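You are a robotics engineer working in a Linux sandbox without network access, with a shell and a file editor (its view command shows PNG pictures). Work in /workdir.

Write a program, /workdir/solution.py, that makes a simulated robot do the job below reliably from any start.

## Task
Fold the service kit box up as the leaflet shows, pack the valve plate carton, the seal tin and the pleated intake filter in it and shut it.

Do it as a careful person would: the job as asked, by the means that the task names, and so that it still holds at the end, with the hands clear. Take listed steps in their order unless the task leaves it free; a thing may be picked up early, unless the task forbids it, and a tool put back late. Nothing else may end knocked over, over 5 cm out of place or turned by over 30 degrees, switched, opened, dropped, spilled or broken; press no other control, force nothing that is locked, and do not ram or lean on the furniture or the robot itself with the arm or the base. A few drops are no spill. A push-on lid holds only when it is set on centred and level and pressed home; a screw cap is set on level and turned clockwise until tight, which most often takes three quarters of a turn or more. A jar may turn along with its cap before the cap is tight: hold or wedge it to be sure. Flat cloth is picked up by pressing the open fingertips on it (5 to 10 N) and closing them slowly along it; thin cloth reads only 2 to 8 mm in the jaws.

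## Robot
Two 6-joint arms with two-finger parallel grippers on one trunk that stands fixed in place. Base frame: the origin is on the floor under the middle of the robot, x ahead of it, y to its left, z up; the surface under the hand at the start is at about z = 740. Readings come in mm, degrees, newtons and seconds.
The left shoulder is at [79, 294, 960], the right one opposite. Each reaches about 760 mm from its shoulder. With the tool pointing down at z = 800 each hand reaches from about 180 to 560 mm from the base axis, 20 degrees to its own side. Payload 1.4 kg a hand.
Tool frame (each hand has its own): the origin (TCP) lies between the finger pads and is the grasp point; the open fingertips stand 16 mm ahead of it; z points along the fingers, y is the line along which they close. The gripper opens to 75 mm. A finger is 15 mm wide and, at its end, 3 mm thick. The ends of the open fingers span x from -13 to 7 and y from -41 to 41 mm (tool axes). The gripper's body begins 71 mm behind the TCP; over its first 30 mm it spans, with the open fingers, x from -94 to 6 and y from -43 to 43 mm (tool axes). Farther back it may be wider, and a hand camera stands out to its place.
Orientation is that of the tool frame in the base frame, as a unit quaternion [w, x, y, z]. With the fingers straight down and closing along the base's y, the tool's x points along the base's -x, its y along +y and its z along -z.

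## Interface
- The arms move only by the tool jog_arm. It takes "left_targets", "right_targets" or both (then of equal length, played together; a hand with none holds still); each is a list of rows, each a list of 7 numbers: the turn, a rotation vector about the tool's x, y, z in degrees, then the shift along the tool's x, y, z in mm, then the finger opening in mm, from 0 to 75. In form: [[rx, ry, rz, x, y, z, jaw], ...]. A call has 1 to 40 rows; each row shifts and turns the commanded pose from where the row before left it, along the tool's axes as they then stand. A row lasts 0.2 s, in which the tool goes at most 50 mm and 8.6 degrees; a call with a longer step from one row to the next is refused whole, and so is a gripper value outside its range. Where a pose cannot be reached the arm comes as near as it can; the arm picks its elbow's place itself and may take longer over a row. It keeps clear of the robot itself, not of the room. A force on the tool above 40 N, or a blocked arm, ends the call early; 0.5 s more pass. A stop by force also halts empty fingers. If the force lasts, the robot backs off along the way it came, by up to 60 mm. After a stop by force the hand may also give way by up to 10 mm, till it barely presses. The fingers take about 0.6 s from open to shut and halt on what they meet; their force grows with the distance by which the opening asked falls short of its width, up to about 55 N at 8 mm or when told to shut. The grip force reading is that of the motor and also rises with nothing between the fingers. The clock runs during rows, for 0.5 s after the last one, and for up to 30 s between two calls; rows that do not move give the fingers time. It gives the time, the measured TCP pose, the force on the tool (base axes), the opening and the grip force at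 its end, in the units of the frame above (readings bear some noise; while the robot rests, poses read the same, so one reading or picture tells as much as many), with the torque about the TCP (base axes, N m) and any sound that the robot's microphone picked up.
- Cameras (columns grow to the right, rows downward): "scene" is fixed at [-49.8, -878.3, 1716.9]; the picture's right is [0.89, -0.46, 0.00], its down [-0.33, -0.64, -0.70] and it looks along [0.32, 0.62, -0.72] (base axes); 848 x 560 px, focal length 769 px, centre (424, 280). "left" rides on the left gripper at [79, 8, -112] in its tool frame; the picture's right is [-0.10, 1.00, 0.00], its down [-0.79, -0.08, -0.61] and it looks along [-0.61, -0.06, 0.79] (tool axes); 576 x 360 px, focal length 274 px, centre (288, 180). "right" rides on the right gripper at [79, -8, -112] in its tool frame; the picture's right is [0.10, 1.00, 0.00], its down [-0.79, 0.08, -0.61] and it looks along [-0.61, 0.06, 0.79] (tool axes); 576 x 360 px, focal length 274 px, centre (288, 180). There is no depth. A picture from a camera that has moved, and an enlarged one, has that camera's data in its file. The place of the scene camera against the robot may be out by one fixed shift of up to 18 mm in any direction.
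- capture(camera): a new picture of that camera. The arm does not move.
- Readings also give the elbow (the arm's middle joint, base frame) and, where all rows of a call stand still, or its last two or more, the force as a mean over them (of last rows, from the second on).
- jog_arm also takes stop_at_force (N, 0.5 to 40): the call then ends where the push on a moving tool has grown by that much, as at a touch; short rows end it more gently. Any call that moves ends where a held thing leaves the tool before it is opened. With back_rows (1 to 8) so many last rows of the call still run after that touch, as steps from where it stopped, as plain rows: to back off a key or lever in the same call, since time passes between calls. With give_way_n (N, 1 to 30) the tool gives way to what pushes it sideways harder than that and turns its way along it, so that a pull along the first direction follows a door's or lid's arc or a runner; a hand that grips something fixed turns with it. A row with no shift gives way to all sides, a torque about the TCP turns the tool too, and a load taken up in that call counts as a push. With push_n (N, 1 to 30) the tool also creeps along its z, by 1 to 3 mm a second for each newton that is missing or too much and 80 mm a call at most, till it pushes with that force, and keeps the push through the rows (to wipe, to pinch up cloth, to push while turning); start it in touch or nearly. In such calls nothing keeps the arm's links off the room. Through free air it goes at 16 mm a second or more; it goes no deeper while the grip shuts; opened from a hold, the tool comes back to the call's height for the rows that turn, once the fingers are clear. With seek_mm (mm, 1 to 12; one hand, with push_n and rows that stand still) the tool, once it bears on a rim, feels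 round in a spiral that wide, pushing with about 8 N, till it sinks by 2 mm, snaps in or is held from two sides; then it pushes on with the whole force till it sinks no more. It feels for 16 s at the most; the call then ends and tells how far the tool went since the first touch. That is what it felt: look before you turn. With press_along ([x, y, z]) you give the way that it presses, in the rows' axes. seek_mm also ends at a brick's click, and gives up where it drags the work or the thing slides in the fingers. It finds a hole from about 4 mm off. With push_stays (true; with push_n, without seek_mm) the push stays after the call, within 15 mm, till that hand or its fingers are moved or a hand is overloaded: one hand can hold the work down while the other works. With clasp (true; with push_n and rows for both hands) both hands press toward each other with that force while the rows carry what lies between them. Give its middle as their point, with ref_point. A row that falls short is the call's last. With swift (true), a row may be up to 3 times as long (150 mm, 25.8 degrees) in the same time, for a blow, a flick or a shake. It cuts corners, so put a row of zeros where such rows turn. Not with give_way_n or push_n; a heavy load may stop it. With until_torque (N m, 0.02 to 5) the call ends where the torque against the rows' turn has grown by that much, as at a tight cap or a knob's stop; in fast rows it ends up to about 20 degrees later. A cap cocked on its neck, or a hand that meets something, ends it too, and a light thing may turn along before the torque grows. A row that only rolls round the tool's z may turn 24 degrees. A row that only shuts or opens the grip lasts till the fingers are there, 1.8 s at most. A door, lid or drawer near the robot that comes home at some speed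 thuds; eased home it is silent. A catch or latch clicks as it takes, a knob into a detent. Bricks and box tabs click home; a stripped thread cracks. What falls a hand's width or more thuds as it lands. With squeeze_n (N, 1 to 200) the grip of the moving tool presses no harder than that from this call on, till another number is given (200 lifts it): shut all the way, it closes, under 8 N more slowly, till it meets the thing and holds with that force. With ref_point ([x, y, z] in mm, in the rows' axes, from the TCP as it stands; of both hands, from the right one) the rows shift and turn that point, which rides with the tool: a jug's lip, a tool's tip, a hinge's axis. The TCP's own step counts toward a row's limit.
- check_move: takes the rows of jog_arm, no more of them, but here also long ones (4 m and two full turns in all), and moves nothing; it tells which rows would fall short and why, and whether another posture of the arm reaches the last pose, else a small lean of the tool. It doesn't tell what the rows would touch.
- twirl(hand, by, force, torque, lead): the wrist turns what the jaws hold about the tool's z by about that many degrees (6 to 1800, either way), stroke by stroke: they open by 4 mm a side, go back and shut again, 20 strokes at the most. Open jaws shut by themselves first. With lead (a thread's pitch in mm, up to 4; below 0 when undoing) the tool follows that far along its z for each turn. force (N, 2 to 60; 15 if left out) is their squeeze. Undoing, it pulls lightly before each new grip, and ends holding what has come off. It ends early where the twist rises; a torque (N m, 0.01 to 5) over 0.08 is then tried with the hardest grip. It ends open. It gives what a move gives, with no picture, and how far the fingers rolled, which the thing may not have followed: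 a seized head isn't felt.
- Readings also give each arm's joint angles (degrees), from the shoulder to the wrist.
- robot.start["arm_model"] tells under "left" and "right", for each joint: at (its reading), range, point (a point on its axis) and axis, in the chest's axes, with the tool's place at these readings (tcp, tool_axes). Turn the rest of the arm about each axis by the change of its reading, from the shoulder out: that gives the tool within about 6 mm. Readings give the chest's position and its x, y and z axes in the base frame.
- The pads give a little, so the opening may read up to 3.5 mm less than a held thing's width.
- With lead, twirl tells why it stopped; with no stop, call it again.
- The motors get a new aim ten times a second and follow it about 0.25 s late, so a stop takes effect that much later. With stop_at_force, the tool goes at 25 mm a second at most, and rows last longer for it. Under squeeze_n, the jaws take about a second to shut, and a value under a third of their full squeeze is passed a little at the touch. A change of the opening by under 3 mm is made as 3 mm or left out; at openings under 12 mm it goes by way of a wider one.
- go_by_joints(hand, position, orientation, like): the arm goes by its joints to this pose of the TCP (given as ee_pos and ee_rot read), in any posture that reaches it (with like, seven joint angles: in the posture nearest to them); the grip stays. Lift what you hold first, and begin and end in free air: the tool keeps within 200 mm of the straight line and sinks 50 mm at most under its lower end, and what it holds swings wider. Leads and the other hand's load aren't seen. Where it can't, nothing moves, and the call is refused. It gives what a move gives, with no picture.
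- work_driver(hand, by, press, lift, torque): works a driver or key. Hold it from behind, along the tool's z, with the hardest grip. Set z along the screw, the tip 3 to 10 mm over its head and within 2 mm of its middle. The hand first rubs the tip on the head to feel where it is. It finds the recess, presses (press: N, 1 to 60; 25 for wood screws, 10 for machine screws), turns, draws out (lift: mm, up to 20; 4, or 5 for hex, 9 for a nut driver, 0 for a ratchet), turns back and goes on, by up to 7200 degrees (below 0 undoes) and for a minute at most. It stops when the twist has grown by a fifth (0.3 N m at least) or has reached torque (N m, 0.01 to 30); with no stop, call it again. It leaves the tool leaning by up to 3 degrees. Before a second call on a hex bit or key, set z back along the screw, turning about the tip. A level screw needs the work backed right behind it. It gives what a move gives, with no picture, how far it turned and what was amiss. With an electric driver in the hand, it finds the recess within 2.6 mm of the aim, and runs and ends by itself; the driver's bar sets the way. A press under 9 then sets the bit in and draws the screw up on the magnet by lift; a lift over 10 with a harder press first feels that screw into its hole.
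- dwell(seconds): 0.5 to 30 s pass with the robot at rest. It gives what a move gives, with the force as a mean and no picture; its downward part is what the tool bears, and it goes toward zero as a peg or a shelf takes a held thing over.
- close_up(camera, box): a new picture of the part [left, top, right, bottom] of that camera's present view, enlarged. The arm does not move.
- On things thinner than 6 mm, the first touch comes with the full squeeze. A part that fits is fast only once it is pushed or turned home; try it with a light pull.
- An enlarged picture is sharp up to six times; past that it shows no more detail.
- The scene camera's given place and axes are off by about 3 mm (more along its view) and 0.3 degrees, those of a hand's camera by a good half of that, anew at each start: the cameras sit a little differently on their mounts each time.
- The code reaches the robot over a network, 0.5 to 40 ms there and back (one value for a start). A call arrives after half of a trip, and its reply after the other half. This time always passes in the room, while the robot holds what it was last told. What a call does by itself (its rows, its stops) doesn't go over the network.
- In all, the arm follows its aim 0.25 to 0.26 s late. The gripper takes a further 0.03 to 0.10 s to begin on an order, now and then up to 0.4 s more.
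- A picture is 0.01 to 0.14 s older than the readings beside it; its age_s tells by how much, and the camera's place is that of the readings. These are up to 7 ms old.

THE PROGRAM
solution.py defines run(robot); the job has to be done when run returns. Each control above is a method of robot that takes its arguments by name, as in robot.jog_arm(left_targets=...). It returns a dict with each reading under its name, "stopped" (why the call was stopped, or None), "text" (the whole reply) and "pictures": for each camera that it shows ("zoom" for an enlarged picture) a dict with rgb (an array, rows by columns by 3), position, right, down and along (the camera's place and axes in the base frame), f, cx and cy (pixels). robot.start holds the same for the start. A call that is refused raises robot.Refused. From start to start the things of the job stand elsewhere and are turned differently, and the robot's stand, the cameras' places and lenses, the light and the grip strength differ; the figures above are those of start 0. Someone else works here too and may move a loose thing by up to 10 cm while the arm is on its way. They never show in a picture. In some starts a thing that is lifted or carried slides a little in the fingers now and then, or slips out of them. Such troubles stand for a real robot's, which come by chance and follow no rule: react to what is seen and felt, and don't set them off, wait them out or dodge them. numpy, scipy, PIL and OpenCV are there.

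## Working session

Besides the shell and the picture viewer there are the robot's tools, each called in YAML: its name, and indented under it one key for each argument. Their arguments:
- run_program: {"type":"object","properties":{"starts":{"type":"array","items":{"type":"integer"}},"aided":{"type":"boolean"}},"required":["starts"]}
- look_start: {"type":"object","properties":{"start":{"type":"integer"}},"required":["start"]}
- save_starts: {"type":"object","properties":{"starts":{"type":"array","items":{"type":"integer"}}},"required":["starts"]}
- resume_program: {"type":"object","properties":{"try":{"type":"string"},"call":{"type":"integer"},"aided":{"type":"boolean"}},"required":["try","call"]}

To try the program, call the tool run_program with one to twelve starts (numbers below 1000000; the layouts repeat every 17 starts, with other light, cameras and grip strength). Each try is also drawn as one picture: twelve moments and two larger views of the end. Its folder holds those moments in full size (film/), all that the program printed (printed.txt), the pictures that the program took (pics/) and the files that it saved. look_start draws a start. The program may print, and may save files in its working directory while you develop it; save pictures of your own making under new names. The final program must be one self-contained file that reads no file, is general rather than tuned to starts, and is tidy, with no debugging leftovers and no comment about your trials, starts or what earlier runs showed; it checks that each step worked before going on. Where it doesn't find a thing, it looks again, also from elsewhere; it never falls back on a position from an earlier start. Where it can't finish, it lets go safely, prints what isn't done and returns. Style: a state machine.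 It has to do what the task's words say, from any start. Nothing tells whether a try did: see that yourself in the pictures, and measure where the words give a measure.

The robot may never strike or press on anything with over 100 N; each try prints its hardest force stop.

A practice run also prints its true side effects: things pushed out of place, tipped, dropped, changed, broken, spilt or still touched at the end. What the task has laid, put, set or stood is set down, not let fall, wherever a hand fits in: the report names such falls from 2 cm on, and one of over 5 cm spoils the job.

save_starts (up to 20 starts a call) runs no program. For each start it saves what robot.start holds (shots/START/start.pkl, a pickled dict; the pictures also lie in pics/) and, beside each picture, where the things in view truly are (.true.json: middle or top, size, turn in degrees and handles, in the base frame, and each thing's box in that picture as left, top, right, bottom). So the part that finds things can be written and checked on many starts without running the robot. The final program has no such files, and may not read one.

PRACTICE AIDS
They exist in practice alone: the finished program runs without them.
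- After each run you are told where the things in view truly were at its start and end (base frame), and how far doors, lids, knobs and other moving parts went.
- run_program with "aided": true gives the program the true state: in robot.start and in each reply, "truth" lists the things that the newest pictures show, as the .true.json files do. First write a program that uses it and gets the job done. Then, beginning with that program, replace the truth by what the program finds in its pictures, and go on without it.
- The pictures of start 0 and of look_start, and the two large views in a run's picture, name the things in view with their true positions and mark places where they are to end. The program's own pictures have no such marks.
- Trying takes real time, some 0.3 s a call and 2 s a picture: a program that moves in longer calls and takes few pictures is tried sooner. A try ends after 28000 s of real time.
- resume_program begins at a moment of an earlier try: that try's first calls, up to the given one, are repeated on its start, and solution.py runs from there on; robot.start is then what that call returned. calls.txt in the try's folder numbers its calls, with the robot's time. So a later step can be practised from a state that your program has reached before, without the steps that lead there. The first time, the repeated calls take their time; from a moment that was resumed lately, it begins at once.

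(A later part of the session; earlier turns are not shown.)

```bash
cd /workdir; cat dev/lib.py dev/card.py
```

```text
import re, numpy as np, pickle, math, time, copy
from scipy.spatial.transform import Rotation as Rot
np.set_printoptions(precision=1,suppress=True,linewidth=160)
def unit(v): v=np.asarray(v,float); return v/np.linalg.norm(v)
def rv(v): return Rot.from_rotvec(np.radians(v)).as_matrix()
def tov(R): return np.degrees(Rot.from_matrix(R).as_rotvec())
def pose(R,p):
    T=np.eye(4); T[:3,:3]=R; T[:3,3]=p; return T
def inv(T): return pose(T[:3,:3].T,-T[:3,:3].T@T[:3,3])
def ap(T,p): return np.asarray(p,float)@T[:3,:3].T+T[:3,3]
def axes(z,x):
    z=unit(z); x=np.asarray(x,float); x=unit(x-z*(x@z)); return np.column_stack([x,np.cross(z,x),z])
def reading(r,h):
    w,x,y,z=r[h+'_ee_rot']; return pose(Rot.from_quat([x,y,z,w]).as_matrix(),r[h+'_ee_pos'])
def lerp(A,B,t): return pose(A[:3,:3]@rv(t*tov(A[:3,:3].T@B[:3,:3])),A[:3,3]+t*(B[:3,3]-A[:3,3]))
def at(R,tip,off=(0,0,16)): return pose(R,np.asarray(tip,float)-R@np.asarray(off,float))
def shift(T,d): return pose(T[:3,:3],T[:3,3]+d)
IDX=[0,1,3,4,5,6]
class Kin:
    def __init__(s,start,h):
        m=start['arm_model'][h]; c=np.array(start['chest position'])
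        s.q0=np.array(m['at'])[IDX]; s.P=np.array(m['point'])[IDX]+c
        s.A=np.array([unit(m['axis'][i]) for i in IDX]); s.lim=np.array(m['range'])[IDX]
        s.T0=pose(Rot.from_matrix(np.array(m['tool_axes']).T).as_matrix(),np.array(m['tcp'])+c)
    def fk(s,q,jac=False):
        M=np.eye(4); P=[];A=[]
        for i in range(6):
            P.append(ap(M,s.P[i])); A.append(M[:3,:3]@s.A[i])
            a=s.A[i]; t=math.radians(q[i]-s.q0[i]); K=np.array([[0,-a[2],a[1]],[a[2],0,-a[0]],[-a[1],a[0],0]])
            R=np.eye(3)+math.sin(t)*K+(1-math.cos(t))*K@K
            M=M@pose(R,s.P[i]-R@s.P[i])
        T=M@s.T0
        if not jac: return T
        P=np.array(P);A=np.array(A)
        return T,np.vstack([np.cross(A,T[:3,3]-P).T,A.T]),P
    def ik(s,T,q=None,n=40,slack=0):
        q=np.array(s.q0 if q is None else q,float)
        for i in range(n):
            F,J,_=s.fk(q,True); e=np.r_[T[:3,3]-F[:3,3],200*np.radians(tov(T[:3,:3]@F[:3,:3].T))]
            if np.linalg.norm(e)<0.05: break
            J=J*np.array([1,1,1,200,200,200])[:,None]
            d=np.degrees(np.linalg.solve(J.T@J+100*np.eye(6),J.T@e)); d*=min(1,20/abs(d).max())
            q=np.clip(q+d,s.lim[:,0]+slack,s.lim[:,1]+slack)
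        return q,np.linalg.norm(e)
H=('left','right')
class Bot:
    def __init__(s,robot,cmd=None):
        s.r=robot; s.last=robot.start; s.log=[]
        s.cmd={h:reading(robot.start,h) for h in H} if cmd is None else cmd
        s.jaw={h:75. if robot.start[h+'_finger_gap']>70 else robot.start[h+'_finger_gap'] for h in H}
        s.truth={}; s.note(robot.start,'start',None)
    def note(s,r,what,arg):
        for t in r.get('truth',[]): s.truth[t['name'].replace('service kit box ','')]=t
        s.log.append((what,arg,{k:v for k,v in r.items() if k not in('pictures',)},{h:s.cmd[h].copy() for h in H}))
        if 'left_ee_pos' in r: s.last=r
        return r
    def save(s): pickle.dump(s.log,open('log.pkl','wb'))
    def T(s,h): return reading(s.last,h)
    def F(s,h): return np.array(s.last[h+'_force'])
    def q(s,h): return np.array(s.last[h+'_joint angles'])[IDX]
    def go(s,left=None,right=None,v=25,w=7,jaw=None,hold=0,**kw):
        W={h:([p] if isinstance(p,np.ndarray) else list(p)) for h,p in (('left',left),('right',right)) if p is not None}
        jaw=jaw or {}
        for h in jaw: W.setdefault(h,[s.cmd[h]])
        n=max(len(p) for p in W.values()); path={h:[] for h in W}; cur={h:s.cmd[h] for h in W}
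        for i in range(n):
            nxt={h:W[h][min(i,len(W[h])-1)] for h in W}
            k=max(1,*[math.ceil(max(np.linalg.norm(nxt[h][:3,3]-cur[h][:3,3])/v,np.linalg.norm(tov(cur[h][:3,:3].T@nxt[h][:3,:3]))/w)-1e-6) for h in W])
            for h in W: path[h]+=[lerp(cur[h],nxt[h],(j+1)/k) for j in range(k)]
            cur=nxt
        for h in W: path[h]+=[cur[h]]*hold
        s.jaw.update(jaw); N=len(next(iter(path.values())))
        for a in range(0,N,40):
            rows={}
            for h in W:
                rr=[]
                for T in path[h][a:a+40]:
                    D=inv(s.cmd[h])@T; rr.append([*map(float,tov(D[:3,:3])),*map(float,D[:3,3]),float(s.jaw[h])]); s.cmd[h]=T
                rows[h+'_targets']=rr
            r=s.r.jog_arm(**rows,**kw); s.note(r,'jog',(rows,kw))
            if r['stopped']:
                print('STOPPED',r['stopped'])
                for h in W: s.cmd[h]=s.T(h)
                break
            m=re.findall(r'(left|right) hand out of reach.*?row (\d+)(.*)',r['text'])
            if m:
                print('SHORT',m); k=min(int(x[1]) for x in m)
                for h in W: s.cmd[h]=path[h][a+k-1]
                break
        return r
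    def snap(s,cam,box=None,name=None):
        r=s.r.capture(camera=cam) if box is None else s.r.close_up(camera=cam,box=[int(b) for b in box])
        s.note(r,'pic',(cam,box)); return next(iter(r['pictures'].values()))
    def zoom(s,p,half=120,cam='scene'):
        c=s.r.start['pictures'][cam] if not hasattr(s,'scene') else s.scene
        u=proj(c,p); k=half*c['f']/np.linalg.norm(np.array(p)-c['position'])
        x=np.clip(u[0],k*1.5,848-k*1.5); y=np.clip(u[1],k,560-k)
        return s.snap(cam,[x-k*1.5,y-k,x+k*1.5,y+k])
    def box(s):
        t=s.truth['service kit box']; return pose(rv([0,0,t['yaw']]),[t['centre'][0],t['centre'][1],740.])
    def angles(s): return ' '.join(f"{''.join(w[0] for w in n.split()) if ' ' in n else n}={t['now']:.0f}" for n,t in sorted(s.truth.items()) if 'now' in t and abs(t['now'])>0.6)
    def show(s,tag,h):
        t=s.truth.get('service kit box',{}); B=s.box() if t else np.eye(4); T=s.T(h)
        print(f"{tag:8s} n={len(s.log)-1} tip",ap(inv(B),ap(T,[0,0,16])),'cmd-read',B[:3,:3].T@(ap(s.cmd[h],[0,0,16])-ap(T,[0,0,16])),'F',B[:3,:3].T@s.F(h),'gap',s.last[h+'_finger_gap'],'box',t.get('centre'),t.get('yaw'),t.get('tilt'),s.angles())
def proj(c,p):
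    d=np.asarray(p,float)-c['position']; z=d@c['along']
    return np.stack([c['cx']+c['f']*(d@c['right'])/z,c['cy']+c['f']*(d@c['down'])/z],-1)
from lib import *
import cv2
THICK=3.0
def mirror(half): return half+[(-x,y) for x,y in half[::-1]]
def flip(p): return [(-x,y) for x,y in p[::-1]]
SIDE=[(86.5,-68.2),(135,-68.2),(135,68.2),(86.5,68.2)]
FEAR=[(90,-68.2),(90,-127),(123.3,-127),(133.2,-107.2),(133.2,-68.2)]
BEAR=[(90,68.2),(133.2,68.2),(133.2,105),(123.3,124.8),(90,124.8)]
WING=[(82,127),(91,128.7),(98.5,134),(106.5,143),(114.5,155),(122.3,171),(122.3,232.3),(82,248)]
# name: parent, point on crease, axis, outline (counter-clockwise, flat blank)
PANELS={
 'base':(None,(0,0),(1,0),mirror([(86.5,-71.6),(86.5,71.6)])),
 'front':('base',(0,-71.6),(-1,0),mirror([(87.8,-119.6),(87.8,-71.6)])),
 'top':('front',(0,-119.6),(-1,0),mirror([(84.5,-126.6),(84.5,-119.6)])),
 'inner':('top',(0,-126.6),(-1,0),mirror([(30,-172),(32,-175),(63,-175),(65,-172),(81,-172),(84.3,-126.6)])),
 'back':('base',(0,71.6),(1,0),mirror([(87,71.6),(87,120.5)])),
 'lid':('back',(0,119.7),(1,0),mirror([(83,119.7),(83,254.5)])),
 'flap':('lid',(0,252.4),(1,0),mirror([(78,252.4),(65.6,294.2)])),
 'side+':('base',(86.5,0),(0,-1),SIDE),'side-':('base',(-86.5,0),(0,1),flip(SIDE)),
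 'fear+':('side+',(111,-68.2),(-1,0),FEAR),'fear-':('side-',(-111,-68.2),(-1,0),flip(FEAR)),
 'bear+':('side+',(111,68.2),(1,0),BEAR),'bear-':('side-',(-111,68.2),(1,0),flip(BEAR)),
 'wing+':('lid',(82,186),(0,-1),WING),'wing-':('lid',(-82,186),(0,1),flip(WING))}
TRUE={'front':'front wall','top':'wall top','inner':'inner wall','back':'back wall','lid':'lid','flap':'lid flap','side+':'right side','side-':'left side','fear+':'right front ear','fear-':'left front ear','bear+':'right back ear','bear-':'left back ear','wing+':'right lid wing','wing-':'left lid wing'}
def frames(ang):
    F={}
    for n,(par,p,a,_) in PANELS.items():
        if par is None: F[n]=np.eye(4); continue
        R=rv(np.array([*a,0.])*ang.get(n,0)); p=np.array([*p,THICK/2]); F[n]=F[par]@pose(R,p-R@p)
    return F
def _samples():
    S={}
    for n,(_,_,_,poly) in PANELS.items():
        poly=np.array(poly,float); P=[];D=[]
        for a,b in zip(poly,np.roll(poly,-1,0)):
            L=np.linalg.norm(b-a); k=int(L/4)
            for i in range(k): P.append(a+(b-a)*(i+.5)/k); D.append((b-a)/L)
        S[n]=np.c_[P,np.zeros(len(P))],np.c_[D,np.zeros(len(P))]
    return S
SAMPLES=_samples()
def campose(c): return pose(Rot.from_matrix(np.column_stack([c['right'],c['down'],c['along']])).as_matrix(),c['position'])
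def pix(c,P): z=np.maximum(P[...,2:],5); return P[...,:2]/z*c['f']+[c['cx']-.5,c['cy']-.5]
def mask(c,M,ang,names=PANELS):
    F=frames(ang); m=np.zeros(c['rgb'].shape[:2],'u1')
    for n in names:
        poly=np.array(PANELS[n][3],float); T=M@F[n]
        q=[np.round(np.clip(pix(c,ap(T,np.c_[poly,np.full(len(poly),z)])),-4000,4000)*16).astype('i4') for z in (0,THICK)]
        for a in q: cv2.fillPoly(m,[a],255,shift=4)
        for i in range(len(poly)): cv2.fillConvexPoly(m,np.array([q[0][i-1],q[0][i],q[1][i],q[1][i-1]]),255,shift=4)
    return m
def look_up(im,u):
    u=np.asarray(u,'f4'); sh=u.shape[:-1]; u=u.reshape(len(u),-1,2)
    return cv2.remap(im,u[...,0],u[...,1],cv2.INTER_LINEAR,borderMode=cv2.BORDER_CONSTANT).reshape(sh)
def colours(c):
    if 'mat' not in c:
        im=cv2.GaussianBlur(c['rgb'].astype('f4'),(0,0),.8); r,g,b=im.transpose(2,0,1); s=r+g+b+15
        gr=(g-r)/s; rb=(r-b)/s
        c['mat']=np.clip((gr-.015)/.08,0,1)
        c['card']=np.clip((-gr-.02)/.03,0,1)*np.clip((rb-.07)/.04,0,1)
        c['gr']=g-r
    return c['mat'],c['card']
def outline(c,M,ang):
    """model edge points on the silhouette: panel names, local points, pixels, outward normals"""
    F=frames(ang); m=mask(c,M,ang); N=[];P=[];U=[];V=[]
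    for n,(p,d) in SAMPLES.items():
        T=M@F[n]; lo,hi=pix(c,ap(T,p)),pix(c,ap(T,p+[0,0,THICK])); t=pix(c,ap(T,p+d))-lo
        t/=np.linalg.norm(t,axis=1,keepdims=True)+1e-9; nr=np.c_[t[:,1],-t[:,0]]
        for sg in (1,-1):
            v=sg*nr; up=((hi-lo)*v).sum(1)>0; u=np.where(up[:,None],hi,lo)
            ok=(look_up(m,u+2*v)<60)&(look_up(m,u+4*v)<60)&(look_up(m,u-1.5*v)>128)&(ap(T,p)[:,2]>20)
            ok&=(u>3).all(1)&(u<np.array(m.shape[::-1])-4).all(1)
            N+=[n]*ok.sum(); P.append((p+up[:,None]*[0,0,THICK])[ok]); U.append(u[ok]); V.append(v[ok])
    return np.array(N),np.vstack(P),np.vstack(U),np.vstack(V)
def seek_edges(c,U,V,reach):
    mat,card=colours(c); k=4; s=np.arange(-reach-k-3,reach+k+1,1.0); u=U[:,None]+s[None,:,None]*V[:,None]
    A,C=look_up(mat,u),look_up(card,u); cs=lambda X:np.c_[np.zeros(len(X)),np.cumsum(X,1)]
    A,C=cs(A),cs(C); i=np.arange(k+3,len(s)-k+1)
    sc=((A[:,i+k]-A[:,i])-(A[:,i]-A[:,i-k]))/k
    sc=sc*np.clip((C[:,i]-C[:,i-k-3])/2.5,0,1); off=s[i]-.5
    j=(sc-.25*np.abs(off)/reach).argmax(1); good=sc[np.arange(len(U)),j]>.5; d=off[j]
    t=np.arange(-3,3.1,.5); G=look_up(c['gr'],U[:,None]+(d[:,None]+t)[...,None]*V[:,None])
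    g=np.maximum(np.diff(G,axis=1),0)**2+1e-9
    return d+(g*(t[1:]-.25)).sum(1)/g.sum(1),good
PIV=np.array([0,0,150.])
def nudge(x): R=rv(x[:3]); return pose(R,PIV-R@PIV+x[3:6])
def nudge_of(D): return np.r_[tov(D[:3,:3]),ap(D,PIV)-PIV]
def fit(c,M0,ang,free=None,prior=np.diag([16.]*3+[100.]*3),reaches=(30,18,10,6,4,3)):
    """M: box frame -> camera frame. prior: camera turn (deg) / shift (mm) about M0"""
    free=free or {}; names=list(free); a0=np.array([ang.get(n,0.) for n in names]); ang=dict(ang)
    S=np.diag(np.r_[np.zeros(6),[free[n]**2 for n in names]]); S[:6,:6]=prior; W=np.linalg.inv(S); x=np.zeros(len(S))
    def state(x): return nudge(x)@M0,{**ang,**dict(zip(names,a0+x[6:]))}
    for reach in reaches:
        M,an=state(x); N,P,U,V=outline(c,M,an)
        if len(N)<10: return M,an,0,99,S
        d,good=seek_edges(c,U,V,reach); N,P,U,V,d=N[good],P[good],U[good],V[good],d[good]
        if len(N)<10: return M,an,0,99,S
        tgt=U+d[:,None]*V; groups=[(n,N==n) for n in set(N)]
        def res(x):
            M,an=state(x); F=frames(an); Q=np.zeros_like(P)
            for n,k in groups: Q[k]=ap(M@F[n],P[k])
            return ((pix(c,Q)-tgt)*V).sum(1)
        for it in range(3):
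            r=res(x); J=np.array([(res(x+.01*e)-r)/.01 for e in np.eye(len(x))]).T
            s=max(.6,reach/5); w=1/(1+(r/s)**2)/(3*s)**2
            Hs=J.T@(w[:,None]*J)+W; x=x-np.linalg.solve(Hs,J.T@(w*r)+W@x)
    r=res(x); M,an=state(x)
    return M,an,int((abs(r)<1.5).sum()),float(np.median(abs(r))),np.linalg.inv(Hs)
def family(name): return [name]+[m for n,v in PANELS.items() if v[0]==name for m in family(n)]
def swing(c,M,ang,name,angles=np.arange(0,112,3)):
    """The angle of one crease at which its panels cover the most card and the least mat."""
    mat,card=colours(c); own=family(name); gain=(card-mat)*(mask(c,M,ang,[n for n in PANELS if n not in own])==0)
    score=np.array([gain[mask(c,M,{**ang,name:a},own)>0].sum() for a in angles])
    return float(angles[(score-.002*np.ptp(score)*abs(angles-ang.get(name,0))/3).argmax()])
def draw(c,M,ang,k=1,col=(255,255,0)):
    im=cv2.resize((255*(c['rgb']/255.)**.7).astype('u1'),None,fx=k,fy=k,interpolation=cv2.INTER_CUBIC); F=frames(ang)
    for n,v in PANELS.items():
        p=np.array(v[3],float); u=(pix(c,ap(M@F[n],np.c_[p,np.full(len(p),THICK)]))+.5)*k-.5
        cv2.polylines(im,[np.round(np.clip(u,-4000,4000)*16).astype('i4')],True,col,1,cv2.LINE_AA,4)
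    return im
```

```bash
cd /workdir; cat dev/rig.py
```

```text
from card import *
class Trouble(Exception):
    """A step did not go as planned."""
SERVO=np.array([80,80,80,10,10,10.])
TIP=np.array([0,0,16.]); TABLE=740.; SAG=.6
class Way:
    def __init__(s,T,force=(0,0,0),jaw=None,pt=TIP): s.T=T; s.force=np.array(force,float); s.jaw=jaw; s.pt=np.array(pt,float)
class Arm:
    def __init__(s,start,h):
        s.kin=Kin(start,h); s.cmd=reading(start,h); s.q=s.kin.ik(s.cmd)[0]; s.sent=s.q.copy(); s.want=s.q.copy(); s.q_seen=s.q.copy()
        s.mount=inv(s.cmd)@campose(start['pictures'][h]) if h in start['pictures'] else None
        s.jaw=75.; s.force=np.zeros(3); s.pt=TIP; s.sense=np.zeros(6); s.off=np.zeros(6); s.longer=3.
        s.band=np.array([[.25,1.3,.3,.4,.55,.6],[.25,1.2,1.1,.4,.55,.6]])
    def fk(s,q): return s.kin.fk(q+s.off)@pose(np.eye(3),[0,0,s.longer])
    def halt(s,r,h): s.cmd=reading(r,h); s.sent=s.q.copy(); s.want=s.q.copy(); s.force=np.zeros(3)
    def now(s): return s.fk(s.q)
    def aim(s): return s.fk(s.want)
    def ik(s,T,seed=None):
        q,err=s.kin.ik(T@pose(np.eye(3),[0,0,-s.longer]),(s.want if seed is None else seed)+s.off,slack=s.off)
        return q-s.off,err
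    def order(s,q,force,pt):
        """Joint aims that bring the soft joints to q against their friction and a push."""
        s.sense=np.clip(s.sense+(q-s.want)*5,-1,1); s.want=q
        T,J,_=s.kin.fk(q+s.off,True); load=np.degrees((J[:3].T@force+J[3:].T@np.cross(T[:3,:3]@pt,force))/1000/SERVO)
        return np.clip(q+load+s.sense*s.band.mean(0)+(s.band[0]-s.band[1])/2,s.kin.lim[:,0]+.5,s.kin.lim[:,1]-.5)
class Rig:
    WANDER=np.array([.25,.3,.4,.6,.3,.6])
    def __init__(s,robot):
        s.robot=robot; s.last=robot.start; s.arm={h:Arm(robot.start,h) for h in H}; s.heard=''
        s.x=np.zeros(27); s.P=np.diag(np.r_[np.tile(np.r_[[1.5,2.5,3,3.5,2,4],s.WANDER],2),100,100,30]**2); s.ang={}; s.sd={}
    def call(s,name,**kw):
        r=getattr(s.robot,name)(**kw)
        if 'left_ee_pos' in r:
            s.last=r
            for h,a in s.arm.items(): a.q=a.kin.ik(reading(r,h),np.array(r[h+'_joint angles'])[IDX])[0]
        s.heard+=' '.join(re.findall(r'click\w*|thud\w*',r['text']))
        return r
    def box(s,x=None):
        x=s.x if x is None else x; return pose(rv([0,0,x[26]]),[x[24],x[25],TABLE])
    def loosen(s,mm,deg): s.P[24:,24:]+=np.diag([mm**2,mm**2,deg**2])
    def gap(s,h): return s.last[h+'_finger_gap']
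    def move(s,plan,speed=25,turn=6,rest=0,joints=False,**kw):
        plan={h:(p if isinstance(p,list) else [p]) for h,p in plan.items()}
        cur={h:Way(s.arm[h].aim(),s.arm[h].force,s.arm[h].jaw,s.arm[h].pt) for h in plan}; q={h:s.arm[h].want for h in plan}; path=[]
        for i in range(max(map(len,plan.values()))):
            nxt={h:copy.copy(p[min(i,len(p)-1)]) for h,p in plan.items()}; q0=dict(q); n=1
            for h,w in nxt.items():
                c=cur[h]; w.jaw=c.jaw if w.jaw is None else w.jaw
                n=max(n,np.linalg.norm(w.T[:3,3]-c.T[:3,3])/speed,np.linalg.norm(tov(c.T[:3,:3].T@w.T[:3,:3]))/turn,np.linalg.norm(w.force-c.force)/5)
            if joints:
                end={h:s.reach(h,w.T,None) for h,w in nxt.items()}; n=max(n,*[abs(end[h]-q0[h]).max()/turn/1.3 for h in nxt])
            n=math.ceil(n-1e-6)
            for t in np.arange(1,n+1)/n:
                row={}
                for h,w in nxt.items():
                    c=cur[h]; q[h]=q0[h]+t*(end[h]-q0[h]) if joints else s.reach(h,lerp(c.T,w.T,t),q[h])
                    row[h]=(q[h],c.force+t*(w.force-c.force),w.pt,w.jaw if min(w.jaw,c.jaw)==0 else c.jaw+t*(w.jaw-c.jaw))
                path.append(row)
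            cur=nxt
        steps=[{h:(s.arm[h].order(*r[:3]),r[3]) for h,r in row.items()} for row in path]
        for h,w in cur.items(): s.arm[h].force,s.arm[h].pt=w.force,w.pt
        return s.play(steps+steps[-1:]*rest,rest>1,**kw)
    def grip(s,h,jaw,squeeze=200):
        s.arm[h].jaw=jaw; r=s.call('jog_arm',**{h+'_targets':[[0]*6+[float(jaw)]]},squeeze_n=squeeze)
        if r['stopped']: s.arm[h].halt(r,h); raise Trouble(r['stopped'])
    def reach(s,h,T,seed):
        a=s.arm[h]
        if seed is None:
            d=T[:3,3]-a.kin.P[0]; az=np.degrees(np.arctan2(d[1],d[0])); seed=np.array([az,35,75,60,90,0.])
        q,err=a.ik(T,seed)
        if err>8: raise Trouble(f'the {h} hand cannot reach {T[:3,3].round()}')
        return q
    def easy(s,h,T):
        """Whether the arm reaches T with something to spare at every joint."""
        try: q=s.reach(h,T,None)
        except Trouble: return False
        lim=s.arm[h].kin.lim; return min((q-lim[:,0]).min(),(lim[:,1]-q).min())>3 and q[2]>28
    def play(s,steps,learn=False,**kw):
        before={h:s.arm[h].q.copy() for h in steps[0]}; prev={h:s.arm[h].cmd for h in before}; rows=[]
        for step in steps:
            T={h:s.arm[h].kin.fk(step[h][0]) for h in before}
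            n=max(1,*[math.ceil(max(np.linalg.norm(T[h][:3,3]-prev[h][:3,3])/49,np.linalg.norm(tov(prev[h][:3,:3].T@T[h][:3,:3]))/8.5)) for h in T])
            rows+=[{h:(lerp(prev[h],T[h],(j+1)/n),step[h][1]) for h in T} for j in range(n)]; prev=T
        for i in range(0,len(rows),40):
            part=rows[i:i+40]; targets={}
            for h in before:
                chain=[s.arm[h].cmd]+[row[h][0] for row in part]; deltas=[inv(A)@B for A,B in zip(chain,chain[1:])]
                targets[h+'_targets']=[[*map(float,tov(D[:3,:3])),*map(float,D[:3,3]),float(np.clip(row[h][1],0,75))] for D,row in zip(deltas,part)]
            r=s.call('jog_arm',**targets,**kw)
            short=re.findall(r'(left|right) hand out of reach.*?row (\d+)',r['text'])
            done=part[min(int(n) for _,n in short)-1 if short else -1]
            for h in before:
                a=s.arm[h]; a.cmd,a.jaw=done[h]; a.sent=a.kin.ik(a.cmd,a.q)[0]
                if r['stopped'] or short: a.want=a.q.copy(); a.force=np.zeros(3)
                if r['stopped'] or h in dict(short): a.cmd=reading(r,h); a.sent=a.q.copy()
            if r['stopped'] or short: raise Trouble(r['stopped'] or re.search(r'.*out of reach.*',r['text'])[0])
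        for h in before:
            a=s.arm[h]; lag,went=a.sent-a.q,a.q-before[h]
            for j in range(6):
                if learn and not a.force.any() and abs(went[j])>.3 and went[j]*a.sense[j]>.99*abs(went[j]) and abs(lag[j])<(2.2 if j in(1,2) else 1.2):
                    side=int(went[j]<0); a.band[side,j]+=.4*(lag[j]*np.sign(went[j])-a.band[side,j])
    def settle(s,h,tol=1.5,tries=3):
        a=s.arm[h]
        for _ in range(tries):
            if np.linalg.norm(ap(a.now(),a.pt)-ap(a.aim(),a.pt))<tol: return
            e=a.want-a.q; sg=np.sign(e); band=np.where(e>0,a.band[0],a.band[1]); big=abs(e)>np.array([.08,.08,.08,.15,.15,.4])
            q=np.where((a.sent-a.q)*sg>band-.2,a.sent+np.clip(e,-1,1),a.want+sg*band); a.sense=np.where(big,sg,a.sense)
            s.play([{h:(np.where(big,q,a.sent),a.jaw)}]*2,True)
    def miss(s,h):
        """How far the working point is from its aim; the readings run ahead of a loaded fingertip."""
        a=s.arm[h]; return ap(a.aim(),a.pt)-ap(a.now(),a.pt)+SAG*a.force
    def track(s,h,way,limit=12,tries=1,tol=2,speed=6):
        """Go to way under an unknown load: what the point fell short by is added to the push."""
        a=s.arm[h]
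        for i in range(tries):
            T,J,_=a.kin.fk(a.want+a.off,True); J=J[:3]+np.cross(J[3:].T,T[:3,:3]@a.pt).T; e=s.miss(h)
            if i and np.linalg.norm(e)<tol: return
            force=a.force+.7*np.linalg.solve(J/SERVO@J.T/1000,e)+(0 if i else way.force)
            s.move({h:Way(way.T,force*min(1,limit/(np.linalg.norm(force)+1e-6)),way.jaw,way.pt)},speed=speed,turn=5)
    def picture(s,cam): return s.call('capture',camera=cam)['pictures'][cam]
    def see(s,h,c=None,free=None,scan=None):
        free={**s.sd,**(free or {})}; c=s.picture(h) if c is None else c; a=s.arm[h]; o=12*H.index(h); q=a.kin.ik(campose(c)@inv(a.mount),a.q)[0]
        rho=np.exp(-abs(q-a.q_seen)/25-np.linalg.norm(q-a.q_seen)/60); a.q_seen=q; e=slice(o+6,o+12)
        s.x[e]*=rho; s.P[e]*=rho[:,None]; s.P[:,e]*=rho; s.P[e,e]+=np.diag((1-rho**2)*s.WANDER**2)
        view=lambda x:inv(a.kin.fk(q+x[o:o+6]+x[e])@a.mount)@s.box(x)
        def slope(x): Mi=inv(view(x)); return np.array([nudge_of(view(x+.01*d)@Mi)/.01 for d in np.eye(27)]).T
        G=slope(s.x); S=G@s.P@G.T+np.diag([.05]*3+[.3]*3)**2; M0=view(s.x)
        sd=c['f']*np.sqrt(np.radians(1)**2*(S[0,0]+S[1,1])+(S[3,3]+S[4,4])/200**2)
        if scan: s.ang[scan]=swing(c,M0,s.ang,scan); free[scan]=5
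        M,an,n,err,cov=fit(c,M0,s.ang,free,S,[k for k in (30,18,10) if k<3*sd or k==10]+[6,4,3])
        ok=n>=30 and err<.6
        if ok:
            x=s.x.copy(); Rm=np.linalg.inv(np.linalg.inv(cov[:6,:6])-.999*np.linalg.inv(S)); z=nudge_of(M@inv(M0)); z=z+Rm@np.linalg.solve(S,z)
            for it in range(3):
                G=slope(x); K=s.P@G.T@np.linalg.inv(G@s.P@G.T+Rm+np.diag([.05]*3+[.3]*3)**2)
                x=s.x+K@(z-nudge_of(view(x)@inv(M0))+G@(x-s.x))
            s.x=x; s.P=s.P-K@G@s.P; s.P=(s.P+s.P.T)/2; s.ang.update(an)
            s.sd.update({n:min(free[n],max(1.5,2*cov[6+i,6+i]**.5)) for i,n in enumerate(free)})
        for k,g in enumerate(H): s.arm[g].off=s.x[12*k:12*k+6]+s.x[12*k+6:12*k+12]
        s.fitted=(h,n,round(err,2),nudge_of(M@inv(M0)),{k:round(an[k]) for k in free or {}})
        return ok
```

```bash
cd /workdir; cat dev/job.py; cat dev/dbg.py; cat solution.py
```

```text
from rig import *
def about(p,turn): R=rv(turn); return pose(R,p-R@np.array(p,float))
def rad(a): return math.radians(a)
class Job:
    def __init__(s,rig): s.rig=rig; s.near=1; s.front,s.rear='left','right'
    def check(s,ok,why):
        if not ok: raise Trouble(why)
    def other(s,h): return H[1-H.index(h)]
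    def orient(s):
        s.near=1 if math.cos(rad(s.rig.x[26]))<0 else -1; s.front,s.rear=H[::s.near]
    def way(s,p,lean=(0,0),cam=None,force=(0,0,0),jaw=None,finger=None,gap=None):
        """A way point in the box's frame. lean: degrees that the hand's top leans to +x and +y; cam: where its camera's side faces; finger: the one on that side."""
        B=s.rig.box(); R=B[:3,:3]; cam=(s.near,0) if cam is None else cam
        z=-unit([math.tan(rad(lean[0])),math.tan(rad(lean[1])),1]); y=unit(np.cross(z,[*cam,0])); A=np.column_stack([np.cross(y,z),y,z])
        pt=TIP if finger is None or not np.any(finger) else np.array([0,np.sign(y[:2]@finger)*(jaw if gap is None else gap)/2,16])
        return Way(at(R@A,ap(B,p),pt),R@np.array(force,float),jaw,pt)
    def go(s,h,ways,**kw): s.rig.move({h:ways},**kw)
    def rise(s,h,z=110,jaw=None):
        T=s.rig.arm[h].aim(); up=max(0,TABLE+z-ap(T,TIP)[2]); return Way(shift(T,[0,0,up]),jaw=jaw)
    def fly(s,h,way,z=90,rest=2):
        """Up, across by the joints and down to way."""
        s.go(h,s.rise(h,z),speed=35); over=copy.copy(way); over.T=shift(way.T,[0,0,max(0,TABLE+z-ap(way.T,TIP)[2])])
        s.go(h,[over,way],speed=40,turn=8,joints=True,rest=rest)
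    def park(s,h,jaw=75):
        side=1 if h=='left' else -1; s.fly(h,Way(at(axes([0,0,-1],[-1,0,0]),[290,side*380,TABLE+170]),jaw=jaw),rest=0)
    def hold(s,h,p,lean=28,force=20,look=True):
        side=1 if h==s.rear else -1; W=lambda z,**k:s.way([*p,z],(0,side*lean),**k)
        s.fly(h,W(75,jaw=75 if look else 0))
        if look: s.rig.see(h)
        s.go(h,[W(75,jaw=0)]*2+[W(14)],speed=20,rest=1); s.go(h,[W(3),W(3,force=(0,0,-6))],speed=4,rest=1); s.go(h,W(3,force=(0,-side*force*lean/140,-force)))
    def unhold(s,h):
        a=s.rig.arm[h]; s.go(h,[Way(a.aim()),s.rise(h,80)],speed=30)
    def crease(s,name,along):
        """Point on a flat panel's crease, its outward direction and the panel's width."""
        sg=1 if name[-1]=='+' else -1
        if name[:4]=='side': return np.array([sg*86.5,along]),np.array([sg,0.]),48.5
        if name[:4]=='wing': return np.array([sg*82,along]),np.array([sg,0.]),40.3
        if name=='flap': return np.array([along,252.4]),np.array([0,1.]),41.8
        return np.array([along,-123.]),np.array([0,-1.]),49.
    def station(s,h,name,along,lean):
        o,n,L=s.crease(name,along); side=1 if h==s.rear else -1
        cam,base=((0,side),np.array([0,side*lean])) if n[0] else ((s.near,0),np.array([s.near*lean,0]))
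        def W(r,z,tilt=0,finger=1,push=(0,0),**kw): return s.way([*(o+r*n),z],base+tilt*n,cam,[*(push[0]*n),push[1]],finger=finger*n,**kw)
        return W,L
    def pry(s,h,name,along,down=25,squeeze=14):
        """Pinch between the panel's edge and the card behind its crease, and tip the edge up off the mat."""
        g=s.rig; W,L=s.station(h,name,along,0); r=L+6-75; o=''
        s.fly(h,W(r,25,4,-1,jaw=75),z=75); g.see(h); s.go(h,W(r,9,4,-1,jaw=75),rest=2); g.settle(h)
        s.go(h,[W(r,3,4,-1,jaw=75),W(r,3,4,-1,(0,-5),jaw=75)],speed=3,rest=1); s.go(h,W(r,3,4,-1,(0,-12),jaw=75)); s.go(h,W(r,3,3.5,-1,(-4,-20),jaw=75))
        g.grip(h,0,11); best=-1
        for a in (0,5,10,15,20,25,30,35):
            if g.gap(h)<L-4: break
            best=a; gap=g.gap(h); c,n=L*math.cos(rad(a)),L*math.sin(rad(a)); r=min(0,c-math.sqrt(gap**2-n**2))
            s.go(h,W(r,3,-math.degrees(math.atan2(n-3,c-r)),-1,(-4,-down),jaw=0,gap=gap),squeeze_n=squeeze); o+=f" |{g.gap(h):.0f}/{g.last[h+'_finger_force']:.0f}/{g.tang()[name]:.0f}"
        g.call('dwell',seconds=1); held=g.gap(h)>L-4
        g.show(o,h); g.sd[name]=6; g.loosen(1.5,.7); best-=0 if held else 5
        s.go(h,W(r-5,25,-6,-1,jaw=75),squeeze_n=200); g.ang[name]=max(g.ang.get(name,0),.6*(best-12)); s.check(best>=25,'slipped')
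    def stroke(s,h,name,W,L,low,stop):
        """Lead a raised panel along its arc with one finger pad, never far ahead of where the finger has got to."""
        g=s.rig; arm=g.arm[h]; first=min(g.ang[name],80); rise=lambda a:L*(math.sin(rad(a))-math.sin(rad(first))); low=max(low,.6*L-rise(90)); top=low+rise(90)-1.5
        def arc(a,gain=1,now=None):
            b=a if now is None else min(a,now+8); out=np.array([math.cos(rad(b)),math.sin(rad(b))]); moment=np.interp(a,[90,140],[190,125])*np.interp(a,[first,first/.65+5],[.3,1])
            force=gain*moment/np.interp(a,[70,92],[L,top])*np.array([-out[1],out[0]])-np.interp(b,[20,45,65,85,110,130],[5,3.5,2,0,0,1.5])*out
            return W(*((L*math.cos(rad(a)),low+rise(a)) if a<90 else (top*math.cos(rad(a))+1.5,top*math.sin(rad(a))+1.5+max(0,a-140)/8)),force)
        edge=L*math.cos(rad(first)); s.go(h,[W(edge+12,62)]*3+[W(edge+12,low+16),W(edge+8,low)],rest=2); g.settle(h); g.show('by',h)
        s.go(h,[W(edge,low),arc(first)],speed=4); angles=np.arange(first,182,3); path=np.array([ap(w.T,w.pt) for w in map(arc,angles)]); now,gain=first,1; o=''
        for _ in range(14):
            s.go(h,[arc(min(now+d,stop+10,180),gain,now) for d in (10,20)],speed=6); was=now; tip=ap(arm.now(),arm.pt)-SAG*arm.force
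            now=angles[np.linalg.norm(path-tip,axis=1).argmin()]; gain=min(1.8,gain+.2) if now<was+8 else max(1,gain-.2); o+=f" |{now:.0f}/{g.tang()[name]:.0f}/{gain:.1f}"
            if now>=stop or now>stop-16 and gain>1.3: break
        g.show(o,h); g.call('dwell',seconds=3 if now>100 else 1); g.show('held',h); g.ang[name]=max(first,.65*now-(8 if now<90 else 0)); g.sd[name]=8
        a=min(now,130); out=L*math.cos(rad(g.ang[name]))+12; s.go(h,[Way(shift(arm.aim(),[0,0,4]),pt=arm.pt),W(out,top+3),W(out,70,jaw=75)],speed=15)
    def fold(s,h,name,along,hold,lean=15,tilt=6,stop=128,enough=74):
        g=s.rig; P,L=s.station(h,name,along,lean); W=lambda r,z,push=(0,0),jaw=36:P(r,z,tilt,1,push,jaw=jaw)
        s.fly(h,W(L+5,65,jaw=75),z=70,rest=1)
        if hold: s.hold(s.other(h),*hold)
        for _ in range(5):
            g.see(h,scan=name); g.show(f'seen {g.ang[name]:.0f}',h)
            if g.ang[name]>=enough: return
            s.stroke(h,name,W,L,3.5+lean/8,70 if g.ang[name]<28 else stop)
        raise Trouble('the panel does not stay up')
    def drag(s,h,name,goal):
        """Take the blank by a standing side and set it down at goal (x, y, yaw)."""
        g=s.rig; W,L=s.station(h,name,35,15)
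        s.fly(h,W(5,75,5,0,jaw=50)); g.see(h,free={name:5}); s.go(h,W(4,27,5,0,jaw=50),rest=1)
        g.grip(h,0,30); g.show('grip',h)
        s.check(0.5<g.gap(h)<8,'no wall')
        g.x[24:]=[*goal[:2],g.x[26]+(goal[2]-g.x[26]+180)%360-180]; g.loosen(6,3)
        a=g.arm[h]; s.go(h,[Way(shift(a.aim(),[0,0,4])),W(4,31,5,0),W(4,27,5,0)],speed=15,turn=4,rest=2); g.show('there',h)
        s.go(h,[W(4,27,5,0,jaw=50)]*3+[W(5,80,5,0,jaw=75)],squeeze_n=200); g.see(h,free={name:5}); g.show('left',h)
    def ear(s,h,end,sg,wait=4):
        """Take a standing ear from above and turn it in about its crease."""
        g=s.rig; name=('bear' if end>0 else 'fear')+'+-'[sg<0]; flip=-1 if sg==s.near else 1; first=0
        def W(a,z=29,jaw=0,side=88):
            F=lambda a:frames({'side'+name[-1]:side,name:a})[name]
            cam=flip*end*F(max(a,first))[:2,1]
            return s.way([*ap(F(a),[sg*(85+z),end*(104+4*flip),1.5])[:2],z],cam*(12 if flip<0 else 0),cam,jaw=jaw)
        while first<40 and not g.easy(h,W(0).T): first+=5
        s.fly(h,W(0,65,44,82),z=75); g.see(h,free={'side'+name[-1]:4}); s.go(h,W(0,jaw=44,side=82),speed=15,rest=1)
        s.go(h,W(first/2,jaw=25,side=84)); g.grip(h,0,25); s.check(0.5<g.gap(h)<9,'no ear')
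        s.go(h,[W(a) for a in np.linspace(first,138,9)],turn=8,rest=2); g.show(f'over {first}',h)
        g.call('dwell',seconds=wait); g.ang[name]=78; s.go(h,[W(a) for a in (120,100,82)]+[W(82,jaw=30,side=83)]*3+[W(82,70,30,83)],turn=8,speed=20,squeeze_n=200); g.show('done',h)
    def rock(s,h,sg,angle=38,wait=3):
        """Take a front ear, seat it on the base and tip the box up, so that the table bends the front wall's crease."""
        g=s.rig
        def W(seat,a=0,z=0,jaw=0,push=0):
            w=s.way([sg*47,-71,34+z],jaw=jaw,force=(0,0,-push)); B=g.box()
            w.T=B@about([0,-71.6,0],[a,0,0])@about([sg*86.5,0,1.5],[0,-sg*seat,0])@about([sg*88,-68,0],[0,0,-sg*seat*.3])@inv(B)@w.T; return w
        s.fly(h,W(0,0,40,40),z=75); g.see(h); s.go(h,W(0,0,0,40),speed=15,rest=1); g.grip(h,0,30); g.show('grip',h); s.check(0.5<g.gap(h)<9,'no ear')
        s.go(h,[W(14),W(14,push=8)],turn=4,rest=1); g.show('seat',h)
        for a in (10,20,30,angle): s.go(h,W(14,a,push=8),speed=15,turn=3); g.show('up',h)
        g.zoom([0,0,60],200)
        g.call('dwell',seconds=wait); g.ang['front']=.6*(angle-12)
        s.go(h,[W(14,a,push=8) for a in np.linspace(angle,0,6)[1:]]+[W(14),W(4)],speed=20,turn=5,rest=1); g.show('down',h)
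        s.go(h,[W(4,jaw=40)]*3+[W(4,0,50,40)],squeeze_n=200); g.loosen(4,2); s.check(g.see(h,free={'front':6}),'lost'); g.show('left',h)
    def curl(s,h):
        """With the front wall held flat, bend the crease at its top."""
        g=s.rig; o=s.other(h); W=lambda y,z,force=(0,0),lean=34:s.way([-10,y,z],(0,-lean),None,[0,*force],0)
        s.fly(h,W(-200,40),z=80,rest=1); g.see(h,free={'front':5}); s.go(h,[W(-185,10),W(-162,10)],speed=12,rest=2); g.show('by',h)
        s.hold(o,(19,-99),28,16)
        s.go(h,[W(-154,14,(2,1)),W(-144,24,(4,2)),W(-132,33,(5,1))],speed=5); g.show('bent',h)
        for y,z in ((-120,37),(-110,35),(-104,32)): g.track(h,W(y,z,lean=38),9); g.show('bent',h)
        g.zoom([0,-90,40],110); g.call('dwell',seconds=3)
        s.go(h,[W(-140,34),W(-165,25)],speed=15); g.show('back',h); s.unhold(o); g.ang.update(front=12,top=60,inner=3); g.show('free',h)
    def span(s,outer,inner,lead,force=(0,0)):
        """The open hand with its two fingertips at these (y, z); the load is on the leading one (-1 outer, 1 inner)."""
        d=np.subtract(inner,outer); return s.way([8,*(inner if lead>0 else outer)],(0,-math.degrees(math.atan2(d[1],d[0]))),None,[0,*force],min(75,np.linalg.norm(d)),(0,lead))
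    def roll(s,h):
        """Raise the front wall with the outer finger, turn the inner wall down with the other and squeeze it home."""
        g=s.rig; s.hold(s.other(h),(25,14),24,look=False)
        W=lambda y,z,force=(0,0),lean=30:s.way([8,y,z],(0,-lean),None,[0,*force],75,(0,-1))
        s.go(h,[s.rise(h,85),W(-140,70)],speed=25); g.see(h,free={'front':5,'top':10}); s.go(h,W(-134,4),speed=15,rest=2); g.settle(h); g.show('by',h)
        s.go(h,[W(-121,4),W(-119,5,(2,1)),W(-115,12,(3,2)),W(-107,22,(3,2))],speed=5); g.show('up',h)
        for y,z,lean in ((-96,30,32),(-86,35,36),(-80,37,42)): g.track(h,W(y,z,lean=lean)); g.show('up',h)
        g.track(h,W(-77,38,lean=45),tries=3); g.show('upright',h); g.zoom([0,-70,40],90)
        s.go(h,[s.span(o,i,1,f) for o,i,f in (((-79,38),(-33,80),(5,0)),((-79,38),(-33,64),(3,-2)),((-77,36),(-31,50),(2,-6)),((-76,30),(-33,35),(1,-7)),((-75,24),(-42,24),(0,-5)))],speed=5); g.show('rolled',h)
        W=lambda z,y,**k:s.way([8,y,z],**k)
        s.go(h,[W(22,-60,jaw=27,force=(0,0,-4)),W(6,-60,jaw=27,force=(0,0,-7))],speed=4,rest=1); g.show('down',h)
        s.go(h,W(6,-62)); g.grip(h,0,30); g.grip(h,0,200); s.go(h,W(7,-68),rest=2); g.show('pinch',h); locked=g.gap(h)<12
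        g.grip(h,36); s.go(h,s.rise(h,90)); s.check(locked,'the tabs are not in their slots'); g.ang.update({'front':90,'top':90,'inner':90,'side+':89,'side-':89,'fear+':90,'fear-':90})
    def seat(s,h):
        """Press the double wall's top, so that the tabs sink fully into their slots."""
        W=lambda z,**k:s.way([0,-66,z],cam=(0,-1 if h==s.front else 1),**k)
        s.fly(h,W(70,jaw=0),z=80,rest=0); s.go(h,[W(58),W(51),W(51,force=(0,0,-14))],speed=5,rest=2); s.rig.show('seat',h); s.go(h,[W(51),W(85)])
    def take(s,h):
        """Grip the box by its double wall."""
        g=s.rig; s.fly(h,s.way([0,-68,75],jaw=50),z=s.top()); g.see(h); s.go(h,s.way([0,-68,25],jaw=50),speed=15,rest=1); g.grip(h,0,30); s.check(6<g.gap(h)<13,'no wall'); g.grip(h,0,200)
    def carry(s,h,goal,press=0):
        """Slide the gripped box to goal (x, y, yaw)."""
        g=s.rig; g.x[24:]=[*goal[:2],g.x[26]+(goal[2]-g.x[26]+180)%360-180]; g.loosen(5,2)
        s.go(h,[Way(shift(g.arm[h].aim(),[0,0,3])),s.way([0,-68,28]),s.way([0,-68,25]),s.way([0,-68,25],force=(0,0,-press))],speed=15,turn=4,rest=2); g.show('there',h)
    def leave(s,h):
        s.go(h,[s.way([0,-68,25])]+[s.way([0,-68,25],jaw=50)]*3+[s.way([0,-68,80],jaw=75)]); s.rig.see(h); s.rig.show('left',h)
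    def top(s):
        """A height that clears the box."""
        F=frames(s.rig.ang); return 30+max(ap(F[n],SAMPLES[n][0])[:,2].max() for n in F)
    def pin(s,h):
        """Hold the box down by the top of its double wall."""
        W=lambda z,**k:s.way([0,-71,z],(0,-40),**k)
        s.fly(h,W(95,jaw=75),z=s.top()); s.rig.see(h); s.go(h,[W(95,jaw=0)]*2+[W(62)],speed=20,rest=2); s.rig.settle(h)
        s.go(h,[W(53),W(53,force=(0,0,-6))],speed=4,rest=1); s.go(h,W(53,force=(0,7,-14))); s.rig.show('pin',h)
    def tip(s,h,angle=58):
        """Tip the box over backwards, so that the table bends the back wall up."""
        g=s.rig; s.take(h); B=g.box(); W=lambda a:Way(B@about([0,71.6,1.5],[-a,0,0])@inv(B)@s.way([0,-68,25]).T,force=(0,0,-a/15))
        s.go(h,[W(a) for a in np.linspace(0,angle,5)[1:]],speed=15,turn=5,rest=2); g.show('tipped',h); g.call('dwell',seconds=5)
        g.ang['back']=.6*(angle-10); g.sd.update(back=6,lid=4); g.loosen(4,2); s.go(h,[W(a) for a in np.linspace(angle,0,5)[1:]],speed=18,turn=6,rest=1); s.leave(h)
    def shut(s):
        g=s.rig; h,o=s.rear,s.front
        def W(back,lid,d,lean,push=0,drag=0,off=0):
            F=frames({'back':back,'lid':lid})['lid']
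            return s.way(ap(F,[0,119.7+d,-2-off]),(s.near*lean/2,lean),jaw=0,force=F[:3,:3]@[0,drag,push])
        s.fly(h,s.way([0,290,50],(s.near*30,60),jaw=0),z=s.top()); s.go(h,W(g.ang['back'],0,110,60,off=22),speed=15,rest=1); g.show('under',h)
        for k in ((45,10,70,58,2,-1),(58,15,40,54,4,-2),(72,15,26,48,6,-1),(86,18,22,42,8,1),(88,35,22,36,8,3),(88,50,25,30,7,3),(88,62,40,26,6,3),(88,72,60,22,5,2),(88,82,80,20,5,2),(88,92,100,15,10,2)):
            s.go(h,W(*k),speed=7,turn=4,rest=1); g.show(f'{k[:2]}',h)
            if k[1] in(50,72): g.zoom([0,0,60],120)
        g.zoom([0,-10,40],110); g.call('dwell',seconds=3); s.go(h,[Way(g.arm[h].aim()),s.rise(h,120)]); g.show('off',h); s.go(o,[Way(g.arm[o].aim()),s.rise(o,120)]); g.call('dwell',seconds=5); g.show('later',h); g.zoom([0,-10,40],110)
# development wrapper: logs, truth, resume
from job import *
import traceback
SHOWN={}; MARGIN=[False]; VERB=[False]
class DevRig(Rig):
    def __init__(s,robot):
        s.n=0; s.truth={}; s.snaps={}; s.log=[]; s.job=None; s.scene={k:v for k,v in robot.start['pictures'].get('scene',{}).items() if k!='rgb'}
        super().__init__(robot); s.take(robot.start); s.picno=0
    def take(s,r):
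        for t in r.get('truth',[]): s.truth[t['name'].replace('service kit box ','')]=t
    def keep(s):
        skip=('robot','snaps','log','last','job','rig')
        s.snaps[s.n]=pickle.dumps([{k:v for k,v in o.__dict__.items() if k not in skip} for o in (s,s.job)])
    def call(s,name,**kw):
        if s.n not in s.snaps: s.keep()
        r=super().call(name,**kw); s.n+=1; s.take(r)
        s.log.append((s.n,name,kw,{k:v for k,v in r.items() if k!='pictures'},{h:dict(q=a.q.copy(),want=a.want.copy(),off=a.off.copy()) for h,a in s.arm.items()}))
        odd=[l for l in r['text'].split('\n') if l and name in('jog_arm','dwell') and not re.match(r'(left|right)(_| joints allow)|chest|clock|stops so',l)]
        if odd: print('TEXT',s.n,odd)
        return r
    def play(s,*a,**k):
        try: return super().play(*a,**k)
        finally: s.keep()
    def see(s,h,c=None,free=None,scan=None):
        c=s.picture(h) if c is None else c
        pickle.dump(dict(c={k:v for k,v in c.items()},x=s.x.copy(),P=s.P.copy(),ang=dict(s.ang),free=free,true=s.tang(),box=s.truth.get('service kit box'),arm=s.arm[h],h=h),open(f'see_{s.n:03d}.pkl','wb'))
        ok=super().see(h,c,free,scan); s.keep()
        if not ok or VERB[0]: print('  see',s.n,*s.fitted,'B',s.x[24:],'' if ok else 'FAILED')
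        return ok
    def tang(s): return {k:s.truth[n]['now'] for k,n in TRUE.items() if n in s.truth}
    def zoom(s,p,half=100):
        c=s.scene; p=ap(s.box(),p); u=proj(c,p); k=half*c['f']/np.linalg.norm(p-c['position'])
        x=np.clip(u[0],k*1.5,848-k*1.5); y=np.clip(u[1],k,560-k)
        s.call('close_up',camera='scene',box=[int(b) for b in (x-k*1.5,y-k,x+k*1.5,y+k)])
    def margin(s,h):
        o=''; a=s.arm[h]; d=ap(s.arm[H[1-H.index(h)]].cmd,[-43,0,-150])-ap(a.cmd,[-43,0,-150])
        for tag,v in (('arm',unit(d*[1,1,0])),('body',np.array([-1.,0,0]))):
            if tag=='body' and a.cmd[0,3]>380 or tag=='arm' and np.linalg.norm(d)>300: continue
            t=s.call('check_move',**{h+'_targets':[[0,0,0,*map(float,a.cmd[:3,:3].T@v*5),float(a.jaw)]]*8})['text']; m=re.search(r'row (\d+): the arm would',t)
            if m: o+=f' !{tag}{5*int(m[1])-5}'
        return o
    def show(s,tag,*hs):
        t=s.truth.get('service kit box',{}); B=s.box(); o=f'{tag} #{s.n}'
        for h in hs:
            a=s.arm[h]; p=ap(a.now(),a.pt); o+=f" {h[0]}{ap(inv(B),p).round().astype(int)} e{(B[:3,:3].T@(p-ap(a.aim(),a.pt))).round().astype(int)} ff{(B[:3,:3].T@a.force).round().astype(int)} g{s.gap(h):.0f}"+(s.margin(h) if MARGIN[0] else '')
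        print(o,'|',*[int(v) for v in t.get('centre',[])],t.get('yaw'),' '.join(f'{k}={v:.0f}' for k,v in s.tang().items() if abs(v-SHOWN.get(k,0))>1.5))
        SHOWN.update({k:v for k,v in s.tang().items() if abs(v-SHOWN.get(k,0))>1.5})
def develop(robot,main,run=None,call=None):
    g=DevRig(robot); job=Job(g); g.job=job
    if not run:
        t=g.truth['service kit box']; g.x[24:]=[*t['centre'][:2],t['yaw']]; g.P[24:,24:]=np.diag([1,1,.2]); job.orient()
        for h in H: g.see(h,robot.start['pictures'][h])
    else:
        snaps=pickle.load(open(glob.glob(f'/workdir/runs/{run}_*/snaps.pkl')[0],'rb')); a,b=pickle.loads(snaps[call])
        g.__dict__.update(a); job.__dict__.update(b); g.snaps={k:v for k,v in snaps.items() if k<=call}; g.take(robot.start)
    if type(robot).__name__=='Fake': robot.bind(g)
    try: main(job,g)
    except Trouble as e: print('TROUBLE',e); g.show('end',*H)
    except Exception: traceback.print_exc(file=sys.stdout)
    g.keep(); pickle.dump(g.snaps,open('snaps.pkl','wb')); pickle.dump(g.log,open('log.pkl','wb'))
import glob,sys
def retry(j,h,f,*a,**k):
    for i in range(4):
        try: return f(h,*a,**k)
        except Trouble as e: print('TROUBLE',e); j.go(h,j.rise(h,40,75),squeeze_n=200)
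    raise Trouble('gave up')
import sys; sys.path.insert(0,'/workdir/dev')
from dbg import *
def run(robot): develop(robot,main,'060',481)
def main(j,g):
    j.fold('right','flap',0,None,lean=0,tilt=18,stop=172,enough=95); j.unhold('left'); j.park('right')
    j.take('left'); j.carry('left',(380,-20,180)); j.leave('left'); j.park('left')
    j.tip('right'); j.park('right'); j.pin('left'); j.shut()
```

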